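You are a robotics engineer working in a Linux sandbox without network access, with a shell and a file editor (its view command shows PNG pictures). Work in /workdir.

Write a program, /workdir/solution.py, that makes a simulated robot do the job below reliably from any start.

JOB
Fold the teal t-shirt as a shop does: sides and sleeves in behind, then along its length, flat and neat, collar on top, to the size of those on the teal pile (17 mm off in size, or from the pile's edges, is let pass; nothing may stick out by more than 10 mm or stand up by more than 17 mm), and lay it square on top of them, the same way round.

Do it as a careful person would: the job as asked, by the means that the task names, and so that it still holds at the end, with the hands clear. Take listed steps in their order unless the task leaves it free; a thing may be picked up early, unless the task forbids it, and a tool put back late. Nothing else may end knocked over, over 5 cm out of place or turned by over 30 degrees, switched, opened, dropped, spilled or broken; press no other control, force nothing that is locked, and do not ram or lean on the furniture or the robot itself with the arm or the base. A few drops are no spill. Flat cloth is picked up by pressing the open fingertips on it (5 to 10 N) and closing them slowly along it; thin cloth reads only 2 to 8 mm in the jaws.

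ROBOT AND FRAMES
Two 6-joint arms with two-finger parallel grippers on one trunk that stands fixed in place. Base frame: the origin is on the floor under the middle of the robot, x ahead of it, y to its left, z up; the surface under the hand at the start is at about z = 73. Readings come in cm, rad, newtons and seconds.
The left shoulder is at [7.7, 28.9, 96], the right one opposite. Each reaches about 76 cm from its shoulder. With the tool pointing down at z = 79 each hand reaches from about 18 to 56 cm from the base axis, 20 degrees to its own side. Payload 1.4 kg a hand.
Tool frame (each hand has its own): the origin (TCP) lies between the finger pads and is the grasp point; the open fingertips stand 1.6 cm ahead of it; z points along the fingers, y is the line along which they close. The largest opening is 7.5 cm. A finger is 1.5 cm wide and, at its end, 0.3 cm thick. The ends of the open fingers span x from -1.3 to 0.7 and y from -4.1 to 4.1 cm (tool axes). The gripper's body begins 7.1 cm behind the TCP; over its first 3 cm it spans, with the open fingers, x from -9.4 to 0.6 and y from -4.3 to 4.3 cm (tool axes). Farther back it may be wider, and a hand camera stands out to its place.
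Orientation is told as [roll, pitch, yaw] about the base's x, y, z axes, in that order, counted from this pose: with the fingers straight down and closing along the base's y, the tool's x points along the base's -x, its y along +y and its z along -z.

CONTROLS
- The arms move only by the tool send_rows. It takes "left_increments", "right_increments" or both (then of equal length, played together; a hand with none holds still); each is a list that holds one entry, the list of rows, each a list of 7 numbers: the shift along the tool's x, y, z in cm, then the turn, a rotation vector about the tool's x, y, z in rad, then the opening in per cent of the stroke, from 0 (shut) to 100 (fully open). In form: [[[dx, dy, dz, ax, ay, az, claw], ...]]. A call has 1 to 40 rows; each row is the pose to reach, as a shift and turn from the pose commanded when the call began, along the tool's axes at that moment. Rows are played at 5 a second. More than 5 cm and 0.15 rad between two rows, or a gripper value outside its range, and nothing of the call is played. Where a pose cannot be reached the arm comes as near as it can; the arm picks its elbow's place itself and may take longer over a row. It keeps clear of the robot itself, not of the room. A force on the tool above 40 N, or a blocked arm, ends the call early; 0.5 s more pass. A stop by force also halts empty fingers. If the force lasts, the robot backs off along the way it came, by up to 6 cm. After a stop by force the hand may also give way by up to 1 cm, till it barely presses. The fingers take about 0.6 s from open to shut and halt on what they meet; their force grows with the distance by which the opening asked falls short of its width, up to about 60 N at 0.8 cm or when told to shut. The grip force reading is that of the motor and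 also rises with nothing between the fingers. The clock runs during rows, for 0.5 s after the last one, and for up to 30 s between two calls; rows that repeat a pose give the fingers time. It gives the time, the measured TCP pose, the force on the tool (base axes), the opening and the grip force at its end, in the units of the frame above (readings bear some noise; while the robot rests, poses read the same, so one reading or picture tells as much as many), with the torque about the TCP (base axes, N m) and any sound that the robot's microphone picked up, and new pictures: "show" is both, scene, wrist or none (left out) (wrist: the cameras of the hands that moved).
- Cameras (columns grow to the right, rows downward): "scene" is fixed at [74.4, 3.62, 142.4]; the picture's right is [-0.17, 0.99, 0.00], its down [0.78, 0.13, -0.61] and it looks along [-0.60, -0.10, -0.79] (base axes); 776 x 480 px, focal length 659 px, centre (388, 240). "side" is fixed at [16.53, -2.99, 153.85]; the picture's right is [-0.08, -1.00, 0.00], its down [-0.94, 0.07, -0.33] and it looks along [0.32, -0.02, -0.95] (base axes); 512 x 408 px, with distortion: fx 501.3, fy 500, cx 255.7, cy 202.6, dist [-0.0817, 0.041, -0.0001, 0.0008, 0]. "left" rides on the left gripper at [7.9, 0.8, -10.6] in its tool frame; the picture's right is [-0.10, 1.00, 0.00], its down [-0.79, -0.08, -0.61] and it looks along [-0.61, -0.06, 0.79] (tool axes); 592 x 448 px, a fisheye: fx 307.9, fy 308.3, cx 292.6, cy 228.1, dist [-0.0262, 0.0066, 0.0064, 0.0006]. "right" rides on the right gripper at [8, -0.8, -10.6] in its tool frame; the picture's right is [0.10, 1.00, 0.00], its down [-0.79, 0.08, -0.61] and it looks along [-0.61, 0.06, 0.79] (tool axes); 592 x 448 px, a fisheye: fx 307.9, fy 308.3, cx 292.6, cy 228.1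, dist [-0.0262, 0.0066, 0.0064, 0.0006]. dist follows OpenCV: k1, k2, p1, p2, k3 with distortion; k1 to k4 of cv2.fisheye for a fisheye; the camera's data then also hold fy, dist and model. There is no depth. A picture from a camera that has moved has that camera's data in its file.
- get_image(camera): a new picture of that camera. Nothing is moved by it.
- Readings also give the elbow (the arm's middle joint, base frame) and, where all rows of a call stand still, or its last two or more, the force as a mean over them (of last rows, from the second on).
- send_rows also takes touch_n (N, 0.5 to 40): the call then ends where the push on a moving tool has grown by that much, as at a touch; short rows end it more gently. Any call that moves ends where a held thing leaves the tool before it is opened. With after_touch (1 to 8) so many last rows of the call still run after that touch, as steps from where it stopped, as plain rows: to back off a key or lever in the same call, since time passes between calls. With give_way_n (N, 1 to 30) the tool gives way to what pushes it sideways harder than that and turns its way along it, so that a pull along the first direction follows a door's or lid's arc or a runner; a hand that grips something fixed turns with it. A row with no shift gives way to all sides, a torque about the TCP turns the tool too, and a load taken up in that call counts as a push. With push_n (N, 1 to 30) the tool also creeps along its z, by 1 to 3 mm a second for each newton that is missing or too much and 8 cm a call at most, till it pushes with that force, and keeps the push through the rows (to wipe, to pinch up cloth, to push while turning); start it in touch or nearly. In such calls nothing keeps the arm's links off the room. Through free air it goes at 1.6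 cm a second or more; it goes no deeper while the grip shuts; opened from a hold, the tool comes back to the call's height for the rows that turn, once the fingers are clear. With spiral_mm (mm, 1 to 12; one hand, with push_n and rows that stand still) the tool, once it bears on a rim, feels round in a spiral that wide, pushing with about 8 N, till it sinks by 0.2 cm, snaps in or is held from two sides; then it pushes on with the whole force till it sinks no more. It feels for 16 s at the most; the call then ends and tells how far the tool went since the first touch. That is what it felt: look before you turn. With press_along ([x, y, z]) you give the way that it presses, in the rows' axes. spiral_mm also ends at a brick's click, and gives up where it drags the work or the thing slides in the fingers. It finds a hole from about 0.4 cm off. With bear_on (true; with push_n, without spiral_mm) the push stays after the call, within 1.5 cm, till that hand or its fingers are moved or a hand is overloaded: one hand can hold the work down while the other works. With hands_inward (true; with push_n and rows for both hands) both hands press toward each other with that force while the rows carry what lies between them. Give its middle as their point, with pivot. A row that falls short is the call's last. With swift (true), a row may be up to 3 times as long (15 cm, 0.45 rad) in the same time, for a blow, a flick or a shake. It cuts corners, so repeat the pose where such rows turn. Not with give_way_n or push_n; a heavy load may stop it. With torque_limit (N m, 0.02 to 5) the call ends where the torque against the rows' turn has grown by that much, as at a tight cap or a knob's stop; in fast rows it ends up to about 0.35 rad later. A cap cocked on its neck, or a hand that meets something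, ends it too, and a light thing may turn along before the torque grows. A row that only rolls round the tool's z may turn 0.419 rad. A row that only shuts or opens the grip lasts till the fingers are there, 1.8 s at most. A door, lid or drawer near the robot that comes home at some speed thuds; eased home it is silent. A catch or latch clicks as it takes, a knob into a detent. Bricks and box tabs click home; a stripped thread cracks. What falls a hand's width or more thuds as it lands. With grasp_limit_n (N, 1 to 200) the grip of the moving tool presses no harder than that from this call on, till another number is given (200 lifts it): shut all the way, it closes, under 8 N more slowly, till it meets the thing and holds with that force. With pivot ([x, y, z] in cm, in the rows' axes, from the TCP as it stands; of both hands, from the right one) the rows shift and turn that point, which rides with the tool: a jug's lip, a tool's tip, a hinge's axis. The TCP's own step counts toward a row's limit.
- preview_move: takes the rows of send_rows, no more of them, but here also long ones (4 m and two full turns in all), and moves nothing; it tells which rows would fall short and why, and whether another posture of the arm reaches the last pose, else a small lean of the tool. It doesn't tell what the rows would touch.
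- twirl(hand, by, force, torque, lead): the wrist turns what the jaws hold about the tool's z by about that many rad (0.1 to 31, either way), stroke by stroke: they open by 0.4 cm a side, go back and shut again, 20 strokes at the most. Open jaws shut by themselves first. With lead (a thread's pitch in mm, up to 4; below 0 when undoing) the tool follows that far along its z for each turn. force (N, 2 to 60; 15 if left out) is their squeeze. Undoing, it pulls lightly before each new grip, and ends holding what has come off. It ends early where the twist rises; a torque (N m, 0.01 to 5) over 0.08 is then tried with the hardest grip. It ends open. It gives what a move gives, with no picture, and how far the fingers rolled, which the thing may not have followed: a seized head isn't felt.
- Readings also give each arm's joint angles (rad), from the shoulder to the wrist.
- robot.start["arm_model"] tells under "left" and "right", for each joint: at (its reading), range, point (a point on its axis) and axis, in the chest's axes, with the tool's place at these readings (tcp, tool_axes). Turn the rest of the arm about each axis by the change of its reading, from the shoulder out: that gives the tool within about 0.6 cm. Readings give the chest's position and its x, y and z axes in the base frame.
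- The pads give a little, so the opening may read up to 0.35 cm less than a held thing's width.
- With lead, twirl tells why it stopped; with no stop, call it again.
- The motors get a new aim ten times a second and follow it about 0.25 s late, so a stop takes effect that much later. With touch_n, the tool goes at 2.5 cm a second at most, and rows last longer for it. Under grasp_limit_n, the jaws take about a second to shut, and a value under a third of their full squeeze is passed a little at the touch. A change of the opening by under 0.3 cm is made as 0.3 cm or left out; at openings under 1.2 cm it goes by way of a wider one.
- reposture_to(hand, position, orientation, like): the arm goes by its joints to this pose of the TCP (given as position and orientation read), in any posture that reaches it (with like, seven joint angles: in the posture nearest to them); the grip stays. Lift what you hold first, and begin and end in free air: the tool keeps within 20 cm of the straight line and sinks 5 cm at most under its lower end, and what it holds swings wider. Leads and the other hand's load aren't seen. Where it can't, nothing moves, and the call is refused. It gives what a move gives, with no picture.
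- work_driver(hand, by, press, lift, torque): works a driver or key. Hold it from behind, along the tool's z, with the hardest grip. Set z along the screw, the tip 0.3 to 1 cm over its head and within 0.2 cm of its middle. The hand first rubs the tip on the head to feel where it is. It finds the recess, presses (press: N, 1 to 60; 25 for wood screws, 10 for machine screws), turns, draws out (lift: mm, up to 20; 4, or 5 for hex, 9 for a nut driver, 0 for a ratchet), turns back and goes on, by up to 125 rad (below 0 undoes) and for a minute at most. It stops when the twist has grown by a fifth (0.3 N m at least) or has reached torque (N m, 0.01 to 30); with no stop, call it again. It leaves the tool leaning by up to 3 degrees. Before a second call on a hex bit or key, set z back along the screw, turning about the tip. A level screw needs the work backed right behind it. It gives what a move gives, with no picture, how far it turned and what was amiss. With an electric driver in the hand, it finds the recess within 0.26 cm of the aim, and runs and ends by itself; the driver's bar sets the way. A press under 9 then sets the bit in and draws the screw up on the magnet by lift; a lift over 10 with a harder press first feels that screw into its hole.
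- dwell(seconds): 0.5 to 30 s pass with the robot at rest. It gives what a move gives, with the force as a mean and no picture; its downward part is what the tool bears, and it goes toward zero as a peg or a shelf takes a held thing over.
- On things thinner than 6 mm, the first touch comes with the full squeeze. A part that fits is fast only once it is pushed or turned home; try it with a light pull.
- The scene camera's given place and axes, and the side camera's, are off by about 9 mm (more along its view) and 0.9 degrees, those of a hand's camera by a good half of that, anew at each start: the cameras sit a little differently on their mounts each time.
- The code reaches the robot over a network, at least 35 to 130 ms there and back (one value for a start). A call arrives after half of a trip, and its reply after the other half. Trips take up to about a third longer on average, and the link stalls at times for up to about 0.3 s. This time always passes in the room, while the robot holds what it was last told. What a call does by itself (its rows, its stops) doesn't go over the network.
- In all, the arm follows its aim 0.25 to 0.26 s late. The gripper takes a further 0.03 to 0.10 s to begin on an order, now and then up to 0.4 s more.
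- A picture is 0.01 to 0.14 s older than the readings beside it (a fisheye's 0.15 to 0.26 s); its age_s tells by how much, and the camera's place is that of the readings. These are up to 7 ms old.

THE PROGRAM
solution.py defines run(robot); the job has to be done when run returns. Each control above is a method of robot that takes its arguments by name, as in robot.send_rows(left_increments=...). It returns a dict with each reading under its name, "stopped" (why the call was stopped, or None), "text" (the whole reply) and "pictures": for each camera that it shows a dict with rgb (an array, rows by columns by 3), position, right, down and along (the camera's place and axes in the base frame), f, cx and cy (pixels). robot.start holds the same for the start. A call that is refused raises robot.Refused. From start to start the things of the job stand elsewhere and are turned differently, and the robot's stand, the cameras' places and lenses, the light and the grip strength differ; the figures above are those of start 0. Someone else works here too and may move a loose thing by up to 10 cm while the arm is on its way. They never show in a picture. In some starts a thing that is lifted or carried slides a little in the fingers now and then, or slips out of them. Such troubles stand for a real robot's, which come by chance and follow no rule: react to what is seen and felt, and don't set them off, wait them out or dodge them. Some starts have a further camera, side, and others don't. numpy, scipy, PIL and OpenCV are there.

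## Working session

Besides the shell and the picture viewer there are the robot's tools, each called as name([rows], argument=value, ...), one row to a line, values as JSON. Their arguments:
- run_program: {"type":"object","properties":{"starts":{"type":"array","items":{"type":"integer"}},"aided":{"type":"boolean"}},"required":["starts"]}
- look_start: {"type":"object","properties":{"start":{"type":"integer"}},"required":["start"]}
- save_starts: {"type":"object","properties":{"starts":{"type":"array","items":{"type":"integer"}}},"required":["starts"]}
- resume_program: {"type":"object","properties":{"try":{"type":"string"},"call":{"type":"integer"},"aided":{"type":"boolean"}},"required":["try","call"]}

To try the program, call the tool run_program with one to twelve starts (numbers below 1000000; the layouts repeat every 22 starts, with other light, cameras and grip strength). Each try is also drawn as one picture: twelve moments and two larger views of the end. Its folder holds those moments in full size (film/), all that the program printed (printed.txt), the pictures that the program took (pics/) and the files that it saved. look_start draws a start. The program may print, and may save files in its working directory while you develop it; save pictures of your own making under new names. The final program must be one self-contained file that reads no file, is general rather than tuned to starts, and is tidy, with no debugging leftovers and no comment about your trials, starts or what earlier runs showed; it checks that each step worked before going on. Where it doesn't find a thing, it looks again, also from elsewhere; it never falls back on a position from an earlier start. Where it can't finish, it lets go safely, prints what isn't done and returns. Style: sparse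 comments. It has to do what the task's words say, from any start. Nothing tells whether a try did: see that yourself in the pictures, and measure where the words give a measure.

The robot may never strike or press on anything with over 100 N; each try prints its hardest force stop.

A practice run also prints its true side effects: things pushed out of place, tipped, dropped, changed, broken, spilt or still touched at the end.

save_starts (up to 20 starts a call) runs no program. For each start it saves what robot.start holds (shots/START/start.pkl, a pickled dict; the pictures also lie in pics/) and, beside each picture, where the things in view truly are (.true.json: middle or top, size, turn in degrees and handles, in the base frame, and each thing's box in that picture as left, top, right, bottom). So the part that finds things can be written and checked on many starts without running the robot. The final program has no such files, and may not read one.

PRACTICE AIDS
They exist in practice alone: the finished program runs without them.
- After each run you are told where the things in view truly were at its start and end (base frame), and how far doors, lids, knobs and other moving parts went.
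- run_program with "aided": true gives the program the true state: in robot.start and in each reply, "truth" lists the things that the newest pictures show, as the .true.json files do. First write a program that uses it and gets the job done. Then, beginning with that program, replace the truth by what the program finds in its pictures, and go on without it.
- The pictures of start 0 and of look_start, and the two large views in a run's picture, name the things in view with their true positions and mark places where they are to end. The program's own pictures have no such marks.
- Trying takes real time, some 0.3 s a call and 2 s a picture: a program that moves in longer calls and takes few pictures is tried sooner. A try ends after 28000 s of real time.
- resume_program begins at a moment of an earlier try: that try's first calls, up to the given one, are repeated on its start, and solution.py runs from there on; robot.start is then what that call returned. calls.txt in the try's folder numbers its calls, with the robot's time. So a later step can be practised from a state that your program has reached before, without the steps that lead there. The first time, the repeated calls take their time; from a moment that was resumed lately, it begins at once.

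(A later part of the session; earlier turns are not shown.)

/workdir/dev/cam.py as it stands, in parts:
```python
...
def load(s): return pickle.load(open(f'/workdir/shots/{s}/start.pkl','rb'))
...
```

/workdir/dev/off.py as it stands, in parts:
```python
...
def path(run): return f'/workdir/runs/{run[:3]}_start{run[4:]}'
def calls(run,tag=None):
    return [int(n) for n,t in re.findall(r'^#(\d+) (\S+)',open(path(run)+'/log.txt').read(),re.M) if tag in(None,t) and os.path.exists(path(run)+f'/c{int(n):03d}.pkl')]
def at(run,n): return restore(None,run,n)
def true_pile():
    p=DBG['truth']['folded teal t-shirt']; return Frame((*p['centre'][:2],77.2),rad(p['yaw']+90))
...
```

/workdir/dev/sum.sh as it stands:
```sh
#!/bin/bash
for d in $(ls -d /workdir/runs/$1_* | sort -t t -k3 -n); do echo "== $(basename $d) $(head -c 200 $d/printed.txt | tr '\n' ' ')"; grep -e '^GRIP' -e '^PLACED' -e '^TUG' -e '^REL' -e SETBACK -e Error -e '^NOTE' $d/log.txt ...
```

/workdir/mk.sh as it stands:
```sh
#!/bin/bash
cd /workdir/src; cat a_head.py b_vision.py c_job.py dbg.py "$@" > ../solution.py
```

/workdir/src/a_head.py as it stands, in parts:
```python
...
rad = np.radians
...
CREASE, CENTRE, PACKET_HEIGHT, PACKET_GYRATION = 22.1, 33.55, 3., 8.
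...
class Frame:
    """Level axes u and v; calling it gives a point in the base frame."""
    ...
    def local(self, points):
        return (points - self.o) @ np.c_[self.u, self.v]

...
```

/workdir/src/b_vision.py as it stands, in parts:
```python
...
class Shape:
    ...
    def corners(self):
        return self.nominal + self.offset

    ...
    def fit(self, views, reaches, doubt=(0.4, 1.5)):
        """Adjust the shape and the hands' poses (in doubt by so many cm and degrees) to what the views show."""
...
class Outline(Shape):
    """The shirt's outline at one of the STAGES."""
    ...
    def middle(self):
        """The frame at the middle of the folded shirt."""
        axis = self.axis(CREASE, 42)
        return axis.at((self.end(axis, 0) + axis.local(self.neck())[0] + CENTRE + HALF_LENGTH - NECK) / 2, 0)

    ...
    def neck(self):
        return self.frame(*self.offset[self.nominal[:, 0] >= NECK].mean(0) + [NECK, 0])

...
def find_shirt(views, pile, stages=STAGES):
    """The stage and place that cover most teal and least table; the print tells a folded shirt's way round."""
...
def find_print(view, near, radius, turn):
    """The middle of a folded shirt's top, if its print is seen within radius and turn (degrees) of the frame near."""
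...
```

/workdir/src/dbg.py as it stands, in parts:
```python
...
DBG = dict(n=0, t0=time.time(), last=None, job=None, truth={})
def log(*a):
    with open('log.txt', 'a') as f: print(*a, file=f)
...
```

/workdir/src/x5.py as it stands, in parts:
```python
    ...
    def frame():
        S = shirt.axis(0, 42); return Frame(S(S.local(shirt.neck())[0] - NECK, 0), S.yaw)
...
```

```bash
cd /workdir; cat src/x14.py; bash dev/sum.sh 039; grep -e '^REL' runs/039_start296/log.txt; cat dev/t37.py; cat dev/t38.py
```

```text
def note(J, packet, tag):
    P = J.pile; M = packet.middle(); C = P.local(packet.frame(*packet.corners.T))
    log('PLACED', tag, P.local(M.o), np.degrees(M.yaw - P.yaw).round(1), 'edges', np.r_[-C.min(0), C.max(0)] - [HALF_LENGTH, HALF_WIDTH] * 2); rel()
_look0 = Job.look_on_pile
def _look(self):
    try: packet = _look0(self)
    except Setback: rel(); raise
    note(self, packet, DBG.get('tag')); return packet
Job.look_on_pile = _look
_draw0 = Job.draw
def _draw(self, pin, side, keys):
    DBG['tag'] = 'tow' if len(keys) > 3 else 'tug'; log('TUG' if len(keys) == 3 else 'WAY', side, np.array(keys)[:, :2].round(1).tolist()); _draw0(self, pin, side, keys)
Job.draw = _draw
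_tow0 = Job.tow
def _tow(self, packet):
    P = self.pile; S = packet.middle(); log('GRIP', P.local(S.o), np.degrees(S.yaw - P.yaw).round(1), 'w', [round(float(packet.edge(u, 1) + packet.edge(u, -1)), 1) for u in (23, 32, 42)]); _tow0(self, packet)
Job.tow = _tow
_pat0 = Job.pat
def _pat(self):
    DBG['tag'] = 'pat'; _pat0(self)
Job.pat = _pat
def mock_patch(M):
    global rel
    rel = lambda: None; DBG["mock"] = True
== 039_start72 The shirt is folded and lies on the pile. 
GRIP [  5.32 -29.04] -33.2 w [18.0, 20.0, 18.1]
PLACED tow [0.   0.07] -5.5 edges [0.68 1.18 0.86 1.05] | centre [-0.7, -0.0, 1.2] neck [11.2, -1.3, 0.1] top 3.6
PLACED pat [0.07 0.48] -4.9 edges [0.62 0.77 0.88 1.35] | centre [-0.8, -0.0, 1.1] neck [11.0, -1.3, 0.1] top 3.1
== 039_start77 The shirt is folded and lies on the pile. 
GRIP [  5.21 -27.96] -32.0 w [17.9, 18.2, 18.2]
PLACED tow [-0.4   0.08] -2.0 edges [0.96 1.26 0.6  0.94] | centre [-1.3, -1.1, 1.3] neck [10.0, -2.4, 0.1] top 3.5
PLACED pat [-0.3   0.33] -1.7 edges [0.87 1.03 0.64 1.3 ] | centre [-1.2, -1.2, 1.2] neck [10.0, -2.4, 0.1] top 3.2
== 039_start124 The shirt is folded and lies on the pile. 
GRIP [ 11.37 -25.97] -29.8 w [18.2, 19.4, 18.7]
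PLACED tow [ 0.38 -0.08] -0.8 edges [0.42 0.63 1.29 0.37] | centre [-1.2, 0.1, 1.2] neck [11.4, -1.1, 0.1] top 3.2
PLACED pat [0.41 0.13] -0.7 edges [0.47 0.5  1.44 0.69] | centre [-1.1, 0.1, 1.2] neck [11.4, -1.1, 0.1] top 3.0
== 039_start128 The shirt is folded and lies on the pile. 
GRIP [ 11.41 -26.29] -30.6 w [18.4, 19.8, 19.2]
PLACED tow [ 0.92 -0.47] -10.2 edges [-0.26  2.98  2.46  1.06] | centre [0.2, -0.2, 1.2] neck [10.6, -1.4, 0.3] top 3.2
TUG 1 [[-5.5, 7.6], [-7.1, 7.3], [-8.7, 7.0]]
PLACED tug [ 0.58 -0.79] -1.3 edges [-0.31  2.21  0.92  0.12] | centre [-0.9, -0.6, 1.2] neck [9.4, -0.3, 0.3] top 3.2
TUG 1 [[-8.0, 6.0], [-9.1, 6.2], [-10.2, 6.4]]
PLACED tug [-0.32 -0.41] 3.9 edges [1.05 1.28 0.42 1.02] | centre [-2.2, -0.4, 1.2] neck [8.1, 1.1, 0.4] top 3.4
PLACED pat [-0.55 -0.41] 4.7 edges [1.6  1.25 0.18 1.14] | centre [-2.2, -0.4, 1.1] neck [8.1, 1.1, 0.4] top 3.3
== 039_start129 The shirt is folded and lies on the pile. 
GRIP [ 10.23 -27.57] -30.4 w [17.9, 18.5, 18.1]
PLACED tow [0.19 0.4 ] 0.6 edges [ 0.24 -0.09  0.94  0.77] | centre [-0.8, -0.1, 1.4] neck [10.3, 0.4, 0.6] top 3.6
PLACED pat [0.27 0.63] 0.1 edges [ 0.21 -0.31  1.02  0.96] | centre [-0.8, -0.1, 1.3] neck [10.2, 0.3, 0.4] top 3.4
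== 039_start272 The shirt is folded and lies on the pile. 
GRIP [ 10.66 -26.47] -29.7 w [17.3, 18.3, 18.5]
PLACED tow [0.1  0.52] -1.6 edges [ 0.64 -0.32  0.73  0.33] | centre [-2.0, 0.3, 1.2] neck [10.8, 0.7, 0.1] top 3.1
PLACED pat [0.18 0.67] -1.0 edges [ 0.57 -0.39  0.98  0.56] | centre [-2.0, 0.3, 1.2] neck [10.8, 0.6, 0.1] top 3.1
== 039_start283 The shirt is folded and lies on the pile. 
GRIP [  7.7  -29.01] -38.6 w [18.7, 19.2, 18.3]
PLACED tow [0.17 0.35] -4.9 edges [0.86 0.91 1.43 0.92] | centre [-1.7, -0.4, 1.2] neck [10.9, -1.3, 0.1] top 3.8
PLACED pat [-0.06  0.53] -4.5 edges [0.98 0.77 1.14 1.02] | centre [-1.7, -0.4, 1.2] neck [10.9, -1.3, 0.1] top 3.7
== 039_start286 The shirt is folded and lies on the pile. 
GRIP [ 11.63 -27.36] -30.1 w [18.2, 18.8, 19.1]
PLACED tow [ 0.77 -0.15] -2.2 edges [ 0.08  0.81  1.86 -0.09] | centre [-0.1, -0.2, 1.2] neck [11.3, -1.5, 0.1] top 3.6
TUG 1 [[-8.3, 6.8], [-9.2, 6.6], [-10.1, 6.5]]
PLACED tug [ 0.44 -0.13] 2.1 edges [0.06 0.18 0.98 0.49] | centre [-1.1, -0.0, 1.2] neck [10.5, -0.5, 0.1] top 3.7
PLACED pat [0.22 0.05] 2.7 edges [0.32 0.07 0.9  0.8 ] | centre [-1.1, -0.0, 1.2] neck [10.5, -0.5, 0.1] top 3.4
== 039_start290 The shirt is folded and lies on the pile. 
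GRIP [ 10.1  -27.68] -32.1 w [17.7, 19.8, 19.2]
PLACED tow [0.3  0.26] 0.6 edges [0.44 0.38 1.01 0.84] | centre [-0.3, 0.2, 1.2] neck [11.1, 0.7, 0.1] top 3.8
PLACED pat [0.3  0.49] 0.8 edges [0.48 0.2  1.1  1.15] | centre [-0.3, 0.2, 1.2] neck [11.1, 0.7, 0.1] top 3.2
== 039_start292 The shirt is folded and lies on the pile. 
GRIP [  8.05 -26.02] -23.4 w [17.3, 18.3, 20.0]
PLACED tow [ 0.4  -0.22] -4.6 edges [0.56 2.05 1.28 0.42] | centre [-0.7, -0.0, 1.3] neck [10.7, -0.8, 0.1] top 3.9
TUG 1 [[-9.0, 6.5], [-9.8, 6.0], [-10.7, 5.5]]
PLACED tug [-0.01  0.34] 2.8 edges [0.39 0.39 0.69 1.53] | centre [-1.3, 0.0, 1.3] neck [9.9, 0.3, 0.1] top 3.9
TUG -1 [[-8.8, -5.4], [-9.5, -5.2], [-10.3, -4.9]]
PLACED tug [-0.36  0.14] 0.9 edges [0.67 0.61 0.07 1.19] | centre [-1.9, -0.0, 1.3] neck [9.4, -0.4, 0.1] top 3.4
PLACED pat [-0.4   0.32] 0.9 edges [0.85 0.54 0.05 1.52] | centre [-1.9, -0.0, 1.2] neck [9.4, -0.3, 0.1] top 3.3
== 039_start295 The shirt is folded and lies on the pile. 
GRIP [  9.71 -27.59] -34.0 w [19.4, 20.7, 18.2]
PLACED tow [0.33 0.16] -2.1 edges [-0.17  1.67  0.47  1.38] | centre [-1.0, 0.0, 1.2] neck [10.5, -0.4, 0.1] top 3.2
PLACED pat [0.26 0.36] -2.3 edges [-0.1   1.5   0.47  1.64] | centre [-1.0, 0.1, 1.1] neck [10.4, -0.4, 0.1] top 3.0
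== 039_start296 The shirt is folded and lies on the pile. 
GRIP [ 10.87 -26.98] -30.9 w [18.8, 20.0, 19.0]
PLACED tow [ 0.45 -1.03] -4.6 edges [ 0.71  2.17  1.81 -0.3 ] | centre [0.9, -1.3, 1.1] neck [11.7, -1.8, -0.6] top 3.2
TUG 1 [[-9.0, 6.5], [-9.8, 6.7], [-10.6, 6.9]]
SETBACK Setback('the cloth is not in the fingers')
PLACED tug [ 0.35 -0.94] -4.9 edges [ 0.62  2.04  1.86 -0.11] | centre [0.9, -1.2, 1.1] neck [11.7, -1.7, -0.5] top 3.2
TUG 1 [[-8.9, 6.7], [-9.7, 6.8], [-10.5, 7.0]]
SETBACK Setback('the cloth is not in the fingers')
PLACED tug [ 0.57 -0.98] -4.3 edges [ 0.61  2.07  2.   -0.26] | centre [0.9, -1.2, 1.1] neck [11.7, -1.7, -0.5] top 3.2
TUG 1 [[-8.9, 6.5], [-9.7, 6.7], [-10.5, 6.9]]
SETBACK Setback('the cloth is not in the fingers')
PLACED pat [ 0.39 -0.89] -4.4 edges [ 0.57  1.95  1.82 -0.27] | centre [0.9, -1.2, 1.1] neck [11.8, -1.6, -0.5] top 3.2
REL centre [0.9, -1.3, 1.1] corners [[-8.5, 7.9, 1.1], [-9.9, -9.7, 0.6], [11.1, -10.8, 1.6], [11.7, 7.4, 1.5]] neck [11.7, -1.8, -0.6] hem [[9.8, -0.8, 0.9], [9.1, -5.5, 0.9]] top 3.2
REL centre [0.9, -1.2, 1.1] corners [[-8.5, 7.9, 0.6], [-10.0, -9.5, 0.6], [11.1, -10.5, 2.1], [11.6, 7.5, 1.5]] neck [11.7, -1.7, -0.5] hem [[9.8, -0.8, 0.9], [9.1, -5.5, 1.0]] top 3.2
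REL centre [0.9, -1.2, 1.1] corners [[-7.4, 8.9, 1.0], [-10.0, -9.5, 0.6], [11.1, -10.5, 2.2], [11.5, 7.6, 1.5]] neck [11.7, -1.7, -0.5] hem [[9.9, -0.8, 0.9], [9.1, -5.5, 1.0]] top 3.2
REL centre [0.9, -1.2, 1.1] corners [[-7.5, 8.9, 1.0], [-10.0, -9.4, 0.4], [11.1, -10.4, 2.2], [11.5, 7.7, 1.5]] neck [11.8, -1.6, -0.5] hem [[9.9, -0.7, 0.9], [9.1, -5.5, 1.0]] top 3.2
exec(open('/workdir/dev/off.py').read())
ims=[]; idx=[int(x) for x in sys.argv[2].split(',')]
for run in sum((runs(r) for r in sys.argv[1].split(',')),[]):
    T=open(path(run)+'/log.txt').read(); tw=[int(n) for n in re.findall(r'^#(\d+) (?:tow|draw)',T,re.M)]
    if not tw: continue
    hs=[n for n in calls(run,'hover') if n>tw[0]]
    for i in idx:
        if i>=len(hs) or -i>len(hs): continue
        n=hs[i]; J=at(run,n); t=DBG['truth']['teal t-shirt']; Q=true_pile(); P=J.pile; v=J.views[0]
        top=find_print(v,P.at(0,0,PACKET_HEIGHT),14,45)
        if not top: print(run,n,'no print'); continue
        s=Outline('packet',top.at(-CENTRE,0,-PACKET_HEIGHT)).fit([v],(30,15,8,4,3),(0.01,0.03)); M=s.middle(); C=P.local(s.frame(*s.corners.T))
        c=Q.local(np.array(t['corners'])); cr=c[c[:,0]<0]; sh=c[c[:,0]>0]; yaw=np.degrees(np.arctan2(sh[:,1].mean()-cr[:,1].mean(),20.4))
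        print(run,n,'ag %.2f'%v.agreement,'mid',P.local(M.o),'yaw %.1f'%np.degrees(M.yaw-P.yaw),'| true',(Q.local(np.array(t['centre']))+[1.7,0]),'vc %.1f yaw %.1f'%(c[:,1].mean(),yaw),'| L',C[1:4,1],'R',C[:-4:-1,1],'near',C[[1,0,-1],0],'neck %.1f'%P.local(s.neck())[0],'%.1f'%Q.local(np.array(t['neck']))[0])
        im,f=ortho(v,P,(-16,16),(-14,14),1.,12); cv2.putText(im,run+f" #{n} {t['top_z']-77.2:.1f}",(4,14),0,0.5,(0,255,255),1)
        cv2.rectangle(im,f(11.45,9.45),f(-11.45,-9.45),(0,255,255),1); cv2.polylines(im,[np.array([f(*x) for x in C])],True,(255,0,255),1)
        for x in c: cv2.circle(im,f(*x),3,(0,0,255),-1)
        ims.append(im)
sheet(ims,4)
exec(open('/workdir/dev/off.py').read())
import ast
NOM=np.array([(-11.2,8.8),(-11.2,-8.8),(8.9,-9.2),(8.9,9.2)])
def rigid(c,neck=None):
    c=np.array(c)[:,:2]; m=c.mean(0); d=c-m
    best=None
    a=np.arctan2(d[:,1],d[:,0]); o=np.argsort(a)  # -135,-45,45,135
    d=d[o]; n=np.array([(-10,-9),(10,-9),(10,9),(-10,9.)])
    th=np.arctan2((n[:,0]*d[:,1]-n[:,1]*d[:,0]).sum(),(n*d).sum())
    side=np.degrees(np.arctan2((d[1]+d[2]-d[0]-d[3])[1],(d[1]+d[2]-d[0]-d[3])[0])); e=d[2]+d[3]-d[0]-d[1]; end=np.degrees(np.arctan2(-e[0],e[1]))
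    return m,np.degrees(th),side,end,c[o]
for run in sum((runs(r) for r in sys.argv[1].split(',')),[]):
    T=open(path(run)+'/log.txt').read(); tw=[int(n) for n in re.findall(r'^#(\d+) (?:tow|draw)',T,re.M)]
    if not tw: continue
    hs=calls(run,'hover'); b=[n for n in hs if n<tw[0]][-1]; a=[n for n in hs if n>tw[0]]
    if not a: continue
    J=at(run,b); Q=true_pile(); t=DBG['truth']['teal t-shirt']; m0,th0,s0,e0,c0=rigid(Q.local(np.array(t['corners'])))
    J=at(run,a[0]); Q1=true_pile(); t=DBG['truth']['teal t-shirt']; m,th,s,e,c=rigid(Q.local(np.array(t['corners'])))
    w=re.search(r'^WAY 1 (.*)',T,re.M); tune=re.search(r'^TUNE.*',T,re.M)
    print(run,'before',m0.round(1),'%.0f(%.0f %.0f)'%(th0,s0,e0),'after',m.round(1),'yaw %.1f (side %.1f end %.1f)'%(th,s,e),'corner',c[3].round(1),'pile',Q.local(Q1.o).round(1),'%.1f'%np.degrees(Q1.yaw-Q.yaw),'P',Q.o[:2].round(0),round(np.degrees(Q.yaw)%360), 'bulge %.1f'%(ast.literal_eval(w.group(1))[3][0]/0.3) if w else '')
```

```bash
cd /workdir; cat > dev/t60.py <<'E'
exec(open('/workdir/dev/off.py').read())
for run in sum((runs(r) for r in sys.argv[1].split(',')),[]):
    T=open(path(run)+'/log.txt').read(); tw=[int(n) for n in re.findall(r'^#(\d+) (?:tow|draw)',T,re.M)]
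    if not tw: continue
    hs=calls(run,'hover'); 
    if not [n for n in hs if n>tw[0]]: continue
    out=[]
    for n in (hs[0],[n for n in hs if n<tw[0]][-1],[n for n in hs if n>tw[0]][0],hs[-1]):
        d=pickle.load(open(path(run)+f'/c{n:03d}.pkl','rb')); L=sorted([t for t in d['r'].get('truth') or [] if t['name'].startswith('folded teal')],key=lambda t:t['centre'][2])
        if not out:
            if not L: break
            Q=Frame((*L[-1]['centre'][:2],77.2),rad(L[-1]['yaw']+90))
        out.append(' '.join('%d:%4.1f %4.1f %4.1f'%(t['centre'][2]>75.5,*Q.local(np.array(t['centre'])),(t['yaw']+90-np.degrees(Q.yaw)+180)%360-180) for t in L))
    print(run.ljust(8),int(run[4:])%22,' | '.join(out[1:]))
E
python3 dev/t60.py 035,036,037,038,039
```

```text
035_2    2 0: 1.1 -0.9 -2.0 1: 0.0  0.0  0.0 | 0: 1.1 -0.9 -2.0 1:-0.1  0.1  1.0 | 0: 1.1 -0.9 -2.0 1:-0.1  0.1  1.0
035_20   20 0: 1.2 -0.5 -2.0 1: 0.0  0.0  0.0 | 0: 1.2 -0.5 -2.0 1: 0.0  0.0  0.0 | 0: 1.2 -0.5 -2.0 1: 0.0  0.0  0.0
035_72   6 0: 1.4 -0.2 -2.0 1: 0.0  0.0  0.0 | 0: 1.3 -0.2 -2.0 1:-0.3  0.3  3.0 | 0: 1.3 -0.2 -2.0 1:-0.3  0.3  3.0
035_73   7 0: 1.2 -0.5 -3.0 1: 0.0  0.0  0.0 | 0: 1.2 -0.5 -3.0 1:-0.1  0.0  0.0 | 0: 1.2 -0.5 -3.0 1:-0.1  0.0  0.0
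035_76   10 0: 1.1 -0.7 -3.0 1: 0.0  0.0  0.0 | 0: 1.1 -0.7 -3.0 1:-0.1  0.1  1.0 | 0: 1.1 -0.7 -3.0 1:-0.1  0.1  1.0
035_77   11 0: 1.3 -0.1 -3.0 1: 0.0  0.0  0.0 | 0: 1.2 -0.0 -2.0 1:-0.5  1.0  6.0 | 0: 1.2 -0.0 -2.0 1:-0.5  1.0  6.0
035_79   13 0: 0.8 -1.1 -2.0 1: 0.0  0.0  0.0 | 0: 0.8 -1.1 -2.0 1:-0.3  0.3  3.0 | 0: 0.8 -1.1 -2.0 1:-0.3  0.3  3.0
035_100  12 0: 1.2 -0.5 -2.0 1: 0.0  0.0  0.0 | 0: 1.2 -0.5 -2.0 1:-0.1  0.1  0.0 | 0: 1.2 -0.5 -2.0 1:-0.1  0.1  0.0
035_124  14 0: 1.1 -1.4 -2.0 1: 0.0  0.0  0.0 | 0: 1.1 -1.3 -2.0 1:-0.0  0.1  1.0 | 0: 1.1 -1.3 -2.0 1:-0.0  0.1  1.0
035_126  16 0: 1.1 -0.9 -3.0 1: 0.0  0.0  0.0 | 0: 1.1 -0.9 -3.0 1: 0.0  0.1  0.0 | 0: 1.1 -0.9 -3.0 1: 0.0  0.1  0.0
036_2    2 0: 1.1 -0.9 -2.0 1: 0.0  0.0  0.0 | 0: 1.1 -0.9 -2.0 1:-0.1  0.1  1.0 | 0: 1.1 -0.9 -2.0 1:-0.1  0.1  1.0
036_45   1 0: 1.3 -0.5 -3.0 1: 0.0  0.0  0.0 | 0: 1.3 -0.5 -3.0 1:-0.1  0.1  0.0 | 0: 1.3 -0.5 -3.0 1:-0.1  0.1  0.0
036_73   7 0: 1.2 -0.5 -3.0 1: 0.0  0.0  0.0 | 0: 1.2 -0.5 -3.0 1:-0.1  0.0  0.0 | 0: 1.2 -0.5 -3.0 1:-0.1  0.0  0.0
036_77   11 0: 1.3 -0.1 -3.0 1: 0.0  0.0  0.0 | 0: 1.3 -0.1 -3.0 1:-0.1  0.3  1.0 | 0: 1.3 -0.1 -3.0 1:-0.1  0.3  1.0
036_124  14 0: 1.1 -1.4 -2.0 1: 0.0  0.0  0.0 | 0: 1.1 -1.4 -2.0 1: 0.0  0.0  0.0 | 0: 1.1 -1.4 -2.0 1: 0.0  0.0  0.0
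036_128  18 0: 0.6 -0.5 -3.0 1: 0.0  0.0  0.0 | 0: 0.6 -0.5 -3.0 1:-0.0  0.1  0.0 | 0: 0.6 -0.5 -3.0 1:-0.0  0.1  0.0
036_269  5 0: 0.6 -0.5 -3.0 1: 0.0  0.0  0.0 | 0: 0.6 -0.5 -3.0 1:-0.0  0.1  0.0 | 0: 0.6 -0.5 -3.0 1:-0.0  0.1  0.0
036_272  8 0: 1.3 -0.4 -2.0 1: 0.0  0.0  0.0 | 0: 1.3 -0.4 -2.0 1:-0.2  0.2  1.0 | 0: 1.3 -0.4 -2.0 1:-0.2  0.2  1.0
036_277  13 0: 0.8 -1.1 -2.0 1: 0.0  0.0  0.0 | 0: 0.8 -1.1 -2.0 1: 0.0  0.0  1.0 | 0: 0.8 -1.1 -2.0 1: 0.0  0.0  1.0
036_281  17 0: 0.8 -0.4 -3.0 1: 0.0  0.0  0.0 | 0: 0.8 -0.4 -3.0 1:-0.0  0.1  0.0 | 0: 0.8 -0.4 -3.0 1:-0.0  0.1  0.0
036_283  19 0: 0.8 -1.0 -3.0 1: 0.0  0.0  0.0 | 0: 0.8 -1.0 -3.0 1:-0.1  0.1  0.0 | 0: 0.8 -1.0 -3.0 1:-0.1  0.1  0.0
036_285  21 0: 0.8 -0.4 -2.0 1: 0.0  0.0  0.0 | 0: 0.8 -0.4 -2.0 1: 0.0  0.0  0.0 | 0: 0.8 -0.4 -2.0 1:-0.0  0.1  0.0
037_286  0 0: 0.8 -0.7 -3.0 1: 0.0  0.0  0.0 | 0: 0.8 -0.7 -3.0 1: 0.0  0.0  0.0 | 0: 0.8 -0.7 -3.0 1: 0.0  0.0  0.0
037_289  3 0: 1.3 -0.4 -3.0 1: 0.0  0.0  0.0 | 0: 1.3 -0.4 -3.0 1: 0.0  0.0  0.0 | 0: 1.3 -0.4 -3.0 1: 0.0  0.0  0.0
037_290  4 0: 1.2 -0.4 -3.0 1: 0.0  0.0  0.0 | 0: 1.2 -0.4 -3.0 1: 0.0  0.0  0.0 | 0: 1.2 -0.4 -3.0 1: 0.0  0.0  0.0
037_292  6 0: 1.4 -0.2 -2.0 1: 0.0  0.0  0.0 | 0: 1.4 -0.2 -2.0 1: 0.0  0.0  0.0 | 0: 1.4 -0.2 -2.0 1: 0.0  0.0  0.0
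037_293  7 0: 1.2 -0.5 -3.0 1: 0.0  0.0  0.0 | 0: 1.2 -0.5 -3.0 1:-0.1  0.0  0.0 | 0: 1.2 -0.5 -3.0 1:-0.1  0.0  0.0
037_295  9 0: 1.4 -0.5 -3.0 1: 0.0  0.0  0.0 | 0: 1.4 -0.5 -3.0 1: 0.0  0.0  0.0 | 0: 1.4 -0.5 -3.0 1: 0.0  0.0  0.0
037_296  10 0: 1.1 -0.7 -3.0 1: 0.0  0.0  0.0 | 0: 1.1 -0.7 -3.0 1: 0.0  0.0  0.0 | 0: 1.1 -0.7 -3.0 1: 0.0  0.0  0.0
037_297  11 0: 1.3 -0.1 -3.0 1: 0.0  0.0  0.0 | 0: 1.3 -0.1 -3.0 1:-0.1  0.1  0.0 | 0: 1.3 -0.1 -3.0 1:-0.1  0.1  0.0
037_298  12 0: 1.2 -0.5 -2.0 1: 0.0  0.0  0.0 | 0: 1.2 -0.5 -2.0 1: 0.0  0.0  0.0 | 0: 1.2 -0.5 -2.0 1: 0.0  0.0  0.0
037_301  15 0: 1.4 -0.2 -3.0 1: 0.0  0.0  0.0 | 0: 1.4 -0.2 -3.0 1:-0.1  0.1  0.0 | 0: 1.4 -0.2 -3.0 1:-0.1  0.1  0.0
037_302  16 0: 1.1 -0.9 -3.0 1: 0.0  0.0  0.0 | 0: 1.1 -0.9 -3.0 1: 0.0  0.0  0.0 | 0: 1.1 -0.9 -3.0 1: 0.0  0.0  0.0
037_306  20 0: 1.2 -0.5 -2.0 1: 0.0  0.0  0.0 | 0: 1.2 -0.5 -2.0 1: 0.0  0.1  0.0 | 0: 1.2 -0.5 -2.0 1: 0.0  0.1  0.0
038_2    2 0: 1.1 -0.9 -2.0 1: 0.0  0.0  0.0 | 0: 1.1 -0.9 -2.0 1: 0.0  0.0  0.0 | 0: 1.1 -0.9 -2.0 1: 0.0  0.0  0.0
038_128  18 0: 0.6 -0.5 -3.0 1: 0.0  0.0  0.0 | 0: 0.6 -0.5 -3.0 1:-0.0  0.1  0.0 | 0: 0.7 -0.4 -4.0 1: 0.3  0.5 -4.0
038_129  19 0: 0.8 -1.0 -3.0 1: 0.0  0.0  0.0 | 0: 0.7 -1.0 -3.0 1:-0.2  0.2  1.0 | 0: 0.7 -1.0 -3.0 1:-0.2  0.2  1.0
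038_272  8 0: 1.3 -0.4 -2.0 1: 0.0  0.0  0.0 | 0: 1.3 -0.3 -2.0 1:-0.3  0.6  3.0 | 0: 1.3 -0.3 -2.0 1:-0.3  0.6  3.0
038_286  0 0: 0.8 -0.7 -3.0 1: 0.0  0.0  0.0 | 0: 0.8 -0.7 -3.0 1: 0.0  0.0  0.0 | 0: 0.8 -0.7 -3.0 1: 0.0  0.0  0.0
038_289  3 0: 1.3 -0.4 -3.0 1: 0.0  0.0  0.0 | 0: 1.3 -0.4 -3.0 1: 0.0  0.0  0.0 | 0: 1.3 -0.4 -3.0 1: 0.0  0.0  0.0
038_290  4 0: 1.2 -0.4 -3.0 1: 0.0  0.0  0.0 | 0: 1.2 -0.4 -3.0 1: 0.0  0.0  0.0 | 0: 1.2 -0.4 -3.0 1: 0.0  0.0  0.0
038_292  6 0: 1.4 -0.2 -2.0 1: 0.0  0.0  0.0 | 0: 1.4 -0.2 -2.0 1: 0.0  0.0  0.0 | 0: 1.4 -0.2 -2.0 1: 0.0  0.0  0.0
038_295  9 0: 1.4 -0.5 -3.0 1: 0.0  0.0  0.0 | 0: 1.4 -0.5 -3.0 1: 0.0  0.0  0.0 | 0: 1.4 -0.5 -3.0 1: 0.0  0.0  0.0
038_296  10 0: 1.1 -0.7 -3.0 1: 0.0  0.0  0.0 | 0: 1.1 -0.7 -3.0 1: 0.0  0.0  0.0 | 0: 1.1 -0.7 -3.0 1: 0.0  0.0  0.0
038_297  11 0: 1.3 -0.1 -3.0 1: 0.0  0.0  0.0 | 0: 1.3 -0.1 -3.0 1:-0.1  0.2  1.0 | 0: 1.3 -0.1 -3.0 1:-0.1  0.2  1.0
038_306  20 0: 1.2 -0.5 -2.0 1: 0.0  0.0  0.0 | 0: 1.2 -0.5 -2.0 1:-0.1  0.3  1.0 | 0: 1.2 -0.5 -2.0 1:-0.1  0.3  1.0
039_72   6 0: 1.4 -0.2 -2.0 1: 0.0  0.0  0.0 | 0: 1.3 -0.2 -2.0 1:-0.2  0.2  2.0 | 0: 1.3 -0.2 -2.0 1:-0.2  0.2  2.0
039_77   11 0: 1.3 -0.1 -3.0 1: 0.0  0.0  0.0 | 0: 1.2 -0.0 -2.0 1:-0.4  1.1  4.0 | 0: 1.2 -0.0 -2.0 1:-0.4  1.1  4.0
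039_124  14 0: 1.1 -1.4 -2.0 1: 0.0  0.0  0.0 | 0: 1.1 -1.4 -2.0 1:-0.0  0.1  1.0 | 0: 1.1 -1.4 -2.0 1:-0.0  0.1  1.0
039_128  18 0: 0.6 -0.5 -3.0 1: 0.0  0.0  0.0 | 0: 0.6 -0.5 -3.0 1:-0.0  0.1  0.0 | 0: 0.6 -0.5 -3.0 1:-0.0  0.1  0.0
039_129  19 0: 0.8 -1.0 -3.0 1: 0.0  0.0  0.0 | 0: 0.7 -0.9 -2.0 1:-0.4  0.5  2.0 | 0: 0.7 -0.9 -2.0 1:-0.4  0.5  2.0
039_272  8 0: 1.3 -0.4 -2.0 1: 0.0  0.0  0.0 | 0: 1.3 -0.4 -2.0 1:-0.1  0.1  1.0 | 0: 1.3 -0.4 -2.0 1:-0.1  0.1  1.0
039_283  19 0: 0.8 -1.0 -3.0 1: 0.0  0.0  0.0 | 0: 0.7 -1.0 -3.0 1:-0.2  0.1  0.0 | 0: 0.7 -1.0 -3.0 1:-0.2  0.1  0.0
039_286  0 0: 0.8 -0.7 -3.0 1: 0.0  0.0  0.0 | 0: 0.8 -0.7 -3.0 1:-0.2  0.2  1.0 | 0: 0.8 -0.7 -3.0 1:-0.1  0.1  1.0
039_290  4 0: 1.2 -0.4 -3.0 1: 0.0  0.0  0.0 | 0: 1.2 -0.4 -3.0 1: 0.0  0.0  0.0 | 0: 1.2 -0.4 -3.0 1: 0.0  0.0  0.0
039_292  6 0: 1.4 -0.2 -2.0 1: 0.0  0.0  0.0 | 0: 1.4 -0.2 -2.0 1:-0.2  0.2  2.0 | 0: 1.4 -0.2 -2.0 1:-0.1  0.2  2.0
039_295  9 0: 1.4 -0.5 -3.0 1: 0.0  0.0  0.0 | 0: 1.4 -0.5 -2.0 1:-0.1  0.2  1.0 | 0: 1.4 -0.5 -2.0 1:-0.1  0.2  1.0
039_296  10 0: 1.1 -0.7 -3.0 1: 0.0  0.0  0.0 | 0: 1.1 -0.7 -3.0 1: 0.0  0.1  0.0 | 0: 1.1 -0.8 -3.0 1: 0.0  0.0  0.0
```

```bash
cd /workdir; for n in 036 037 038; do echo == $n; grep -n -A9 'def tow' dev/c_job_$n.py | cut -c1-150; grep -n '^TOW\|^GRIP' dev/c_job_$n.py; done; python3 dev/t38.py 036,037,038,039
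```

```text
== 036
355:    def tow(self, packet):
356-        """Draw the folded shirt onto the pile. It trails like a cart, so the way curves till it has swung square."""
357-        P, S, pin = self.pile, packet.middle(), self.corner(packet, 1)
358-        u, v = S.local(pin(0, 0.5)) + TOW_LEAD
359-        self.draw(pin, 1, [(*P.local(pin.o), 2.5 - PILE_HEIGHT, np.degrees(S.yaw - P.yaw), 14),
360-                           (7 + 0.7 * BULGE, -9, 4, -41, 18), (5 + 0.7 * BULGE, v - 6.7 + 0.7 * BULGE, 6, -37, 18), (0.3 * BULGE, v - 2 + 0.7 * BU
361-                           (u + 3.5, v - 0.5 + 0.25 * BULGE, 3.4, -8, 6), (u, v, 1.7, 0, 0)])
362-
363-    def look_on_pile(self):
364-        """The outline of the shirt on the pile; its print shows that it lies face up and the right way round."""
6:GRIP, SLACK, BITE = 8, 0.7, 4.
7:TOW_LEAD, BULGE = (-0.6, 1.05), 0.3
== 037
357:    def tow(self, packet):
358-        """Draw the folded shirt onto the pile. It trails like a cart, so the way curves till it has swung square."""
359-        P, S, pin = self.pile, packet.middle(), self.corner(packet, 1)
360-        u, v = S.local(pin(0, 0.5)) + TOW_LEAD
361-        self.draw(pin, 1, [(*P.local(pin.o), 2.5 - PILE_HEIGHT, np.degrees(S.yaw - P.yaw), 14),
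362-                           (7, -9, 4, -41, 18), (5, v - 6.7, 6, -37, 18), (0, v - 2, 5.5, -22, 18),
363-                           (u + 3.5, v - 0.5, 3.4, -8, 6), (u, v, 1.7, 0, 0)])
364-
365-    def look_on_pile(self):
366-        """The outline of the shirt on the pile; its print shows that it lies face up and the right way round."""
7:GRIP, SLACK, BITE = 8, 0.7, 4.
8:TOW_LEAD = (-0.6, 1.05)
== 038
364:    def tow(self, packet):
365-        """Draw the folded shirt onto the pile. It trails like a cart, so the way curves till it has swung square."""
366-        P, S, pin = self.pile, packet.middle(), self.corner(packet, 1)
367-        u, v = S.local(pin(0, 0.5)) + TOW_LEAD
368-        self.draw(pin, 1, [(*P.local(pin.o), 2.5 - PILE_HEIGHT, np.degrees(S.yaw - P.yaw), 14),
369-                           (8, -9, 4, -41, 18), (6, v - 6.25, 6, -37, 18), (0.75, v - 1.55, 5.5, -22, 18),
370-                           (u + 3.5, v - 0.35, 3.4, -8, 6), (u, v, 1.7, 0, 0)])
371-
372-    def look_on_pile(self):
373-        """The outline of the shirt on the pile; its print shows that it lies face up and the right way round."""
7:GRIP, SLACK, BITE, HEAP = 8, 0.7, 4., 0.68
8:TOW_LEAD = (0., 1.)
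036_2 before [ 10.6 -28. ] -29(-29 -28) after [-1.1  0.7] yaw 4.6 (side 4.8 end 4.3) corner [-12.1   8.5] pile [-0.1  0.1] 1.0 P [36. 42.] 0 bulge 0.0
036_45 before [  8.3 -26.1] -32(-33 -31) after [-1.4 -0.2] yaw -0.8 (side -1.7 end 0.5) corner [-12.   9.] pile [-0.1  0.1] 0.0 P [48. 39.] 5 bulge 0.0
036_73 before [  5.  -26.8] -32(-32 -32) after [-1.6  0.2] yaw -2.8 (side -3.0 end -2.6) corner [-11.5   9.7] pile [-0.1  0. ] 0.0 P [49. 40.] 18 bulge 0.0
036_77 before [  3.8 -27.6] -39(-40 -39) after [-1.5  0.5] yaw -0.1 (side -0.0 end -0.3) corner [-11.2   9.6] pile [-0.1  0.3] 1.0 P [53. 46.] 15 bulge 0.7
036_124 before [  9.9 -27. ] -38(-39 -37) after [-1.5 -0.5] yaw -1.7 (side -2.0 end -1.2) corner [-11.3   8.5] pile [0. 0.] 0.0 P [46. 40.] 353 bulge 0.7
036_128 before [  9.9 -25.1] -31(-33 -30) after [-0.3 -0.3] yaw -3.1 (side -3.5 end -2.5) corner [-10.2   9. ] pile [-0.   0.1] 0.0 P [44. 48.] 331 bulge 0.7
036_269 before [  9.9 -26.9] -31(-32 -29) after [-0.7 -0.1] yaw -0.0 (side -0.4 end 0.5) corner [-10.7   8.5] pile [-0.   0.1] 0.0 P [47. 45.] 331 bulge 0.0
036_272 before [ 10.  -25.5] -28(-28 -28) after [-1.2 -0.6] yaw -2.7 (side -3.0 end -2.3) corner [-10.3   8.5] pile [-0.2  0.2] 1.0 P [39. 30.] 7 bulge 0.7
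036_277 before [  8.4 -25.8] -28(-29 -27) after [-2.1  0.1] yaw -0.8 (side -1.0 end -0.7) corner [-11.5   9.4] pile [0. 0.] 1.0 P [44. 42.] 27 bulge 0.0
036_281 before [ 10.  -25.5] -28(-28 -29) after [-0.4 -0.4] yaw -0.9 (side -0.2 end -1.7) corner [-10.    8.9] pile [-0.   0.1] 0.0 P [42. 56.] 339 bulge 0.7
036_283 before [  9.8 -26.8] -30(-30 -29) after [-2.  -0.2] yaw -1.0 (side -1.2 end -0.9) corner [-11.6   8.6] pile [-0.1  0.1] 0.0 P [34. 49.] 31 bulge 0.0
036_285 before [ 10.3 -26.4] -29(-30 -28) after [-1.2  0.4] yaw -0.3 (side -0.7 end 0.3) corner [-11.8   9. ] pile [0. 0.] 0.0 P [45. 47.] 339 bulge 0.7
037_286 before [ 10.6 -26.7] -32(-32 -31) after [-0.3 -1.1] yaw -4.2 (side -4.4 end -3.9) corner [-9.5  8.2] pile [0. 0.] 0.0 P [44. 37.] 342 bulge 0.0
037_289 before [ 11.  -25.9] -38(-39 -36) after [-1.1  0.6] yaw 1.9 (side 1.4 end 2.6) corner [-11.6   9. ] pile [0. 0.] 0.0 P [32. 32.] 8 bulge 0.0
037_290 before [  9.7 -28.1] -32(-32 -33) after [-0.8 -1.8] yaw -5.1 (side -5.2 end -5.0) corner [-9.4  8.2] pile [0. 0.] 0.0 P [40. 60.] 18 bulge 0.0
037_292 before [  6.9 -27.2] -35(-34 -37) after [-2.1 -0.5] yaw -6.4 (side -5.2 end -7.8) corner [-9.9  8.4] pile [0. 0.] 0.0 P [47. 41.] 12 bulge 0.0
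037_293 before [  6.1 -26.4] -31(-31 -31) after [-1.9 -0.6] yaw -0.8 (side -0.3 end -1.3) corner [-12.1   8.3] pile [-0.1  0. ] 0.0 P [49. 40.] 18 bulge 0.0
037_295 before [  8.5 -27.8] -32(-32 -30) after [-1.7 -0.3] yaw -1.7 (side -1.2 end -2.4) corner [-11.7   8.5] pile [0. 0.] 0.0 P [31. 45.] 5 bulge 0.0
037_296 before [  9.7 -26.5] -32(-33 -32) after [-0.5 -1. ] yaw -4.1 (side -4.4 end -3.8) corner [-10.1   9. ] pile [0. 0.] 0.0 P [41. 60.] 2 bulge 0.0
037_297 before [  4.1 -26.7] -31(-32 -31) after [-1.3  0.6] yaw -2.0 (side -1.8 end -2.2) corner [-11.1   9.4] pile [-0.1  0.1] 0.0 P [53. 46.] 15 bulge 0.0
037_298 before [  4.6 -26.2] -36(-35 -36) after [-2.  0.] yaw -2.0 (side -1.6 end -2.5) corner [-12.3   9. ] pile [0. 0.] 0.0 P [51. 47.] 19 bulge 0.0
037_301 before [  6.3 -28. ] -34(-34 -34) after [-1.6  0.5] yaw -2.3 (side -1.8 end -2.9) corner [-11.2  10. ] pile [-0.1  0.1] 0.0 P [49. 42.] 9 bulge 0.0
037_302 before [ 10.6 -27.9] -31(-31 -30) after [-1.8 -0.3] yaw -1.7 (side -1.7 end -1.8) corner [-11.4   8.5] pile [0. 0.] 0.0 P [34. 36.] 0 bulge 0.0
037_306 before [  8.6 -26.4] -31(-32 -29) after [-1.2  0.4] yaw 3.0 (side 2.2 end 4.1) corner [-11.9   8.8] pile [0.  0.1] 0.0 P [38. 42.] 19 bulge 0.0
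038_2 before [ 10.1 -27.8] -29(-29 -29) after [-0.3 -0.1] yaw 1.2 (side 0.4 end 2.3) corner [-11.4   8. ] pile [0. 0.] 0.0 P [36. 42.] 0 bulge 2.7
038_128 before [  9.8 -24.6] -30(-30 -29) after [ 1.2 -0.5] yaw 3.6 (side 2.6 end 5.0) corner [-9.5  7.2] pile [-0.   0.1] 0.0 P [44. 48.] 331 bulge 2.7
038_129 before [  8.8 -27.7] -30(-32 -29) after [-0.5  0.3] yaw 4.7 (side 3.8 end 5.8) corner [-10.4   8.8] pile [-0.2  0.2] 1.0 P [34. 49.] 31 bulge 2.7
038_272 before [  8.5 -26.2] -28(-29 -26) after [-1.8  0.6] yaw 1.3 (side 2.2 end 0.2) corner [-12.5   9. ] pile [-0.3  0.6] 3.0 P [39. 30.] 7 bulge 2.7
038_286 before [ 10.5 -26.3] -29(-30 -28) after [-1. -1.] yaw -2.4 (side -2.9 end -1.9) corner [-11.1   8.2] pile [0. 0.] 0.0 P [44. 37.] 342 bulge 2.7
038_289 before [ 10.6 -25.3] -34(-34 -32) after [-1.5  0.2] yaw -1.8 (side -2.3 end -1.1) corner [-11.5   8.9] pile [0. 0.] 0.0 P [32. 32.] 8 bulge 2.7
038_290 before [  9.  -26.4] -28(-28 -27) after [-0.7 -0.4] yaw -0.7 (side -1.5 end 0.2) corner [-10.8   8.7] pile [0. 0.] 0.0 P [40. 60.] 18 bulge 2.7
038_292 before [  5.9 -29.8] -34(-35 -32) after [-0.4 -0.4] yaw 0.0 (side -1.5 end 1.8) corner [-10.1   8.6] pile [0. 0.] 0.0 P [47. 41.] 12 bulge 2.7
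038_295 before [  8.8 -28.4] -38(-38 -40) after [-0.2  0.3] yaw 0.1 (side 0.4 end -0.2) corner [-9.8  9.5] pile [0. 0.] 0.0 P [31. 45.] 5 bulge 2.7
038_296 before [  9.7 -26.6] -32(-33 -31) after [ 0.5 -0.9] yaw -1.9 (side -2.1 end -1.7) corner [-9.1  8.5] pile [0. 0.] 0.0 P [41. 60.] 2 bulge 2.7
038_297 before [  4.6 -27.6] -37(-39 -35) after [-0.6  0.2] yaw -1.9 (side -2.4 end -1.2) corner [-10.1   9.2] pile [-0.1  0.2] 1.0 P [53. 46.] 15 bulge 2.7
038_306 before [  8.4 -26.6] -30(-30 -29) after [-0.6 -0. ] yaw 1.6 (side 1.5 end 1.7) corner [-11.1   8.5] pile [-0.1  0.3] 1.0 P [38. 42.] 19 bulge 2.7
039_72 before [  5.3 -29.8] -33(-33 -33) after [-0.3  0.4] yaw -2.4 (side -2.9 end -1.7) corner [-10.    9.6] pile [-0.2  0.2] 2.0 P [47. 41.] 12 bulge 2.7
039_77 before [  4.7 -26.9] -34(-35 -33) after [-0.8 -0.6] yaw -6.4 (side -7.5 end -4.7) corner [-10.7   9.1] pile [-0.4  1.1] 4.0 P [53. 46.] 15 bulge 2.7
039_124 before [ 10.2 -25. ] -29(-29 -28) after [-0.5  0.1] yaw 1.5 (side 0.9 end 2.3) corner [-11.3   8.7] pile [-0.   0.1] 1.0 P [46. 40.] 353 bulge 2.7
039_128 before [  9.4 -25. ] -32(-32 -31) after [ 0.  -0.4] yaw -7.5 (side -8.2 end -6.6) corner [-8.5  9.7] pile [-0.   0.1] 0.0 P [44. 48.] 331 bulge 2.7
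039_129 before [  8.9 -27.4] -30(-30 -29) after [-0.5  0.5] yaw 1.4 (side 1.1 end 1.9) corner [-10.3   8.9] pile [-0.4  0.5] 2.0 P [34. 49.] 31 bulge 2.7
039_272 before [  9.6 -25.2] -30(-31 -29) after [-0.8  0.4] yaw -0.4 (side -0.2 end -0.6) corner [-11.2   8.5] pile [-0.1  0.1] 1.0 P [39. 30.] 7 bulge 2.7
039_283 before [  7.2 -28.6] 55(57 54) after [-0.5  1.2] yaw 1.0 (side 0.1 end 2.3) corner [-11.1   9.3] pile [-0.2  0.1] 0.0 P [34. 49.] 31 bulge 2.7
039_286 before [ 10.8 -26.8] -31(-31 -31) after [ 0.2 -0. ] yaw -1.0 (side -0.7 end -1.3) corner [-9.9  8.8] pile [-0.2  0.2] 1.0 P [44. 37.] 342 bulge 2.7
039_290 before [  8.8 -27.3] -30(-31 -29) after [0.  0.4] yaw 3.8 (side 3.1 end 4.6) corner [-10.8   7.9] pile [0. 0.] 0.0 P [40. 60.] 18 bulge 2.7
039_292 before [  8.4 -26.3] -20(-21 -18) after [-0.1  0.2] yaw -0.1 (side -1.3 end 1.6) corner [-10.1   8.9] pile [-0.2  0.2] 2.0 P [47. 41.] 12 bulge 2.7
039_295 before [  9.2 -28. ] -29(-28 -31) after [-1.6 -0. ] yaw -1.6 (side -0.1 end -3.2) corner [-10.8   8.8] pile [-0.1  0.2] 1.0 P [31. 45.] 5 bulge 2.7
039_296 before [  9.8 -26.6] -30(-30 -31) after [ 1.1 -1.2] yaw -2.6 (side -2.3 end -3.1) corner [-8.5  8. ] pile [0.  0.1] 0.0 P [41. 60.] 2 bulge 2.7
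```

```bash
cd /workdir; ./mk.sh x14.py; cat > dev/t61.py <<'E'
exec(open('/workdir/dev/off.py').read())
rows=[]
for run in sum((runs(r) for r in sys.argv[1].split(',')),[]):
    T=open(path(run)+'/log.txt').read(); tw=[int(n) for n in re.findall(r'^#(\d+) (?:tow|draw)',T,re.M)]
    if not tw: continue
    hs=calls(run,'hover'); b=[n for n in hs if n<tw[0]][-2:]; a=[n for n in hs if n>tw[0]]
    if not a: continue
    J=at(run,b[0]); v0=J.views[0]; J=at(run,b[1]); views=[v0,J.views[0]]
    pk=find_shirt(views,J.pile,['packet']).fit(views,(30,15,8,4,3),(0.3,1.)); M=pk.middle(); C0=M.local(pk.frame(*pk.corners.T)); n0=M.local(pk.neck())
    J=at(run,a[0]); t=DBG['truth']['teal t-shirt']; Q=true_pile(); P=J.pile; v=J.views[0]
    top=find_print(v,P.at(0,0,PACKET_HEIGHT),14,45)
    s=Outline('packet',top.at(-CENTRE,0,-PACKET_HEIGHT)).fit([v],(30,15,8,4,3),(0.01,0.03)); M=s.middle(); C=M.local(s.frame(*s.corners.T)); n1=M.local(s.neck())
    c=M.local(np.array(t['corners'])); cr=c[c[:,0]<0]; cr=cr[np.argsort(-cr[:,1])]; nt=M.local(np.array(t['neck']))
    if len(cr)!=2: continue
    L0=n0[0]-C0[[1,0,-1],0]; L1=n1[0]-C[[1,0,-1],0]; Lt=n1[0]-cr[:,0]
    print(run.ljust(8),'beside',L0.round(1),'pile',L1.round(1),'true',Lt.round(1),'neck err %.1f'%(n1[0]-nt[0]),'neck u %.1f'%P.local(s.neck())[0],'crease on pile',P.local(s.frame(*s.corners[[1,0,-1]].T))[:,0].round(1), 'v est',C[[1,-1],1].round(1),'true',cr[:,1].round(1),flush=True)
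E
python3 dev/t61.py 037,038,039
```

```text
037_286  beside [21.4 22.1 21.4] pile [22.2 21.9 20.7] true [20.9 20.8] neck err 0.1 neck u 10.5 crease on pile [-10.8 -11.4 -11.1] v est [ 8.4 -8.7] true [ 8.4 -8.8]Traceback (most recent call last):
  File "/workdir/dev/t61.py", line 12, in <module>
    s=Outline('packet',top.at(-CENTRE,0,-PACKET_HEIGHT)).fit([v],(30,15,8,4,3),(0.01,0.03)); M=s.middle(); C=M.local(s.frame(*s.corners.T)); n1=M.local(s.neck())
                       ^^^^^^
AttributeError: 'NoneType' object has no attribute 'at'
```

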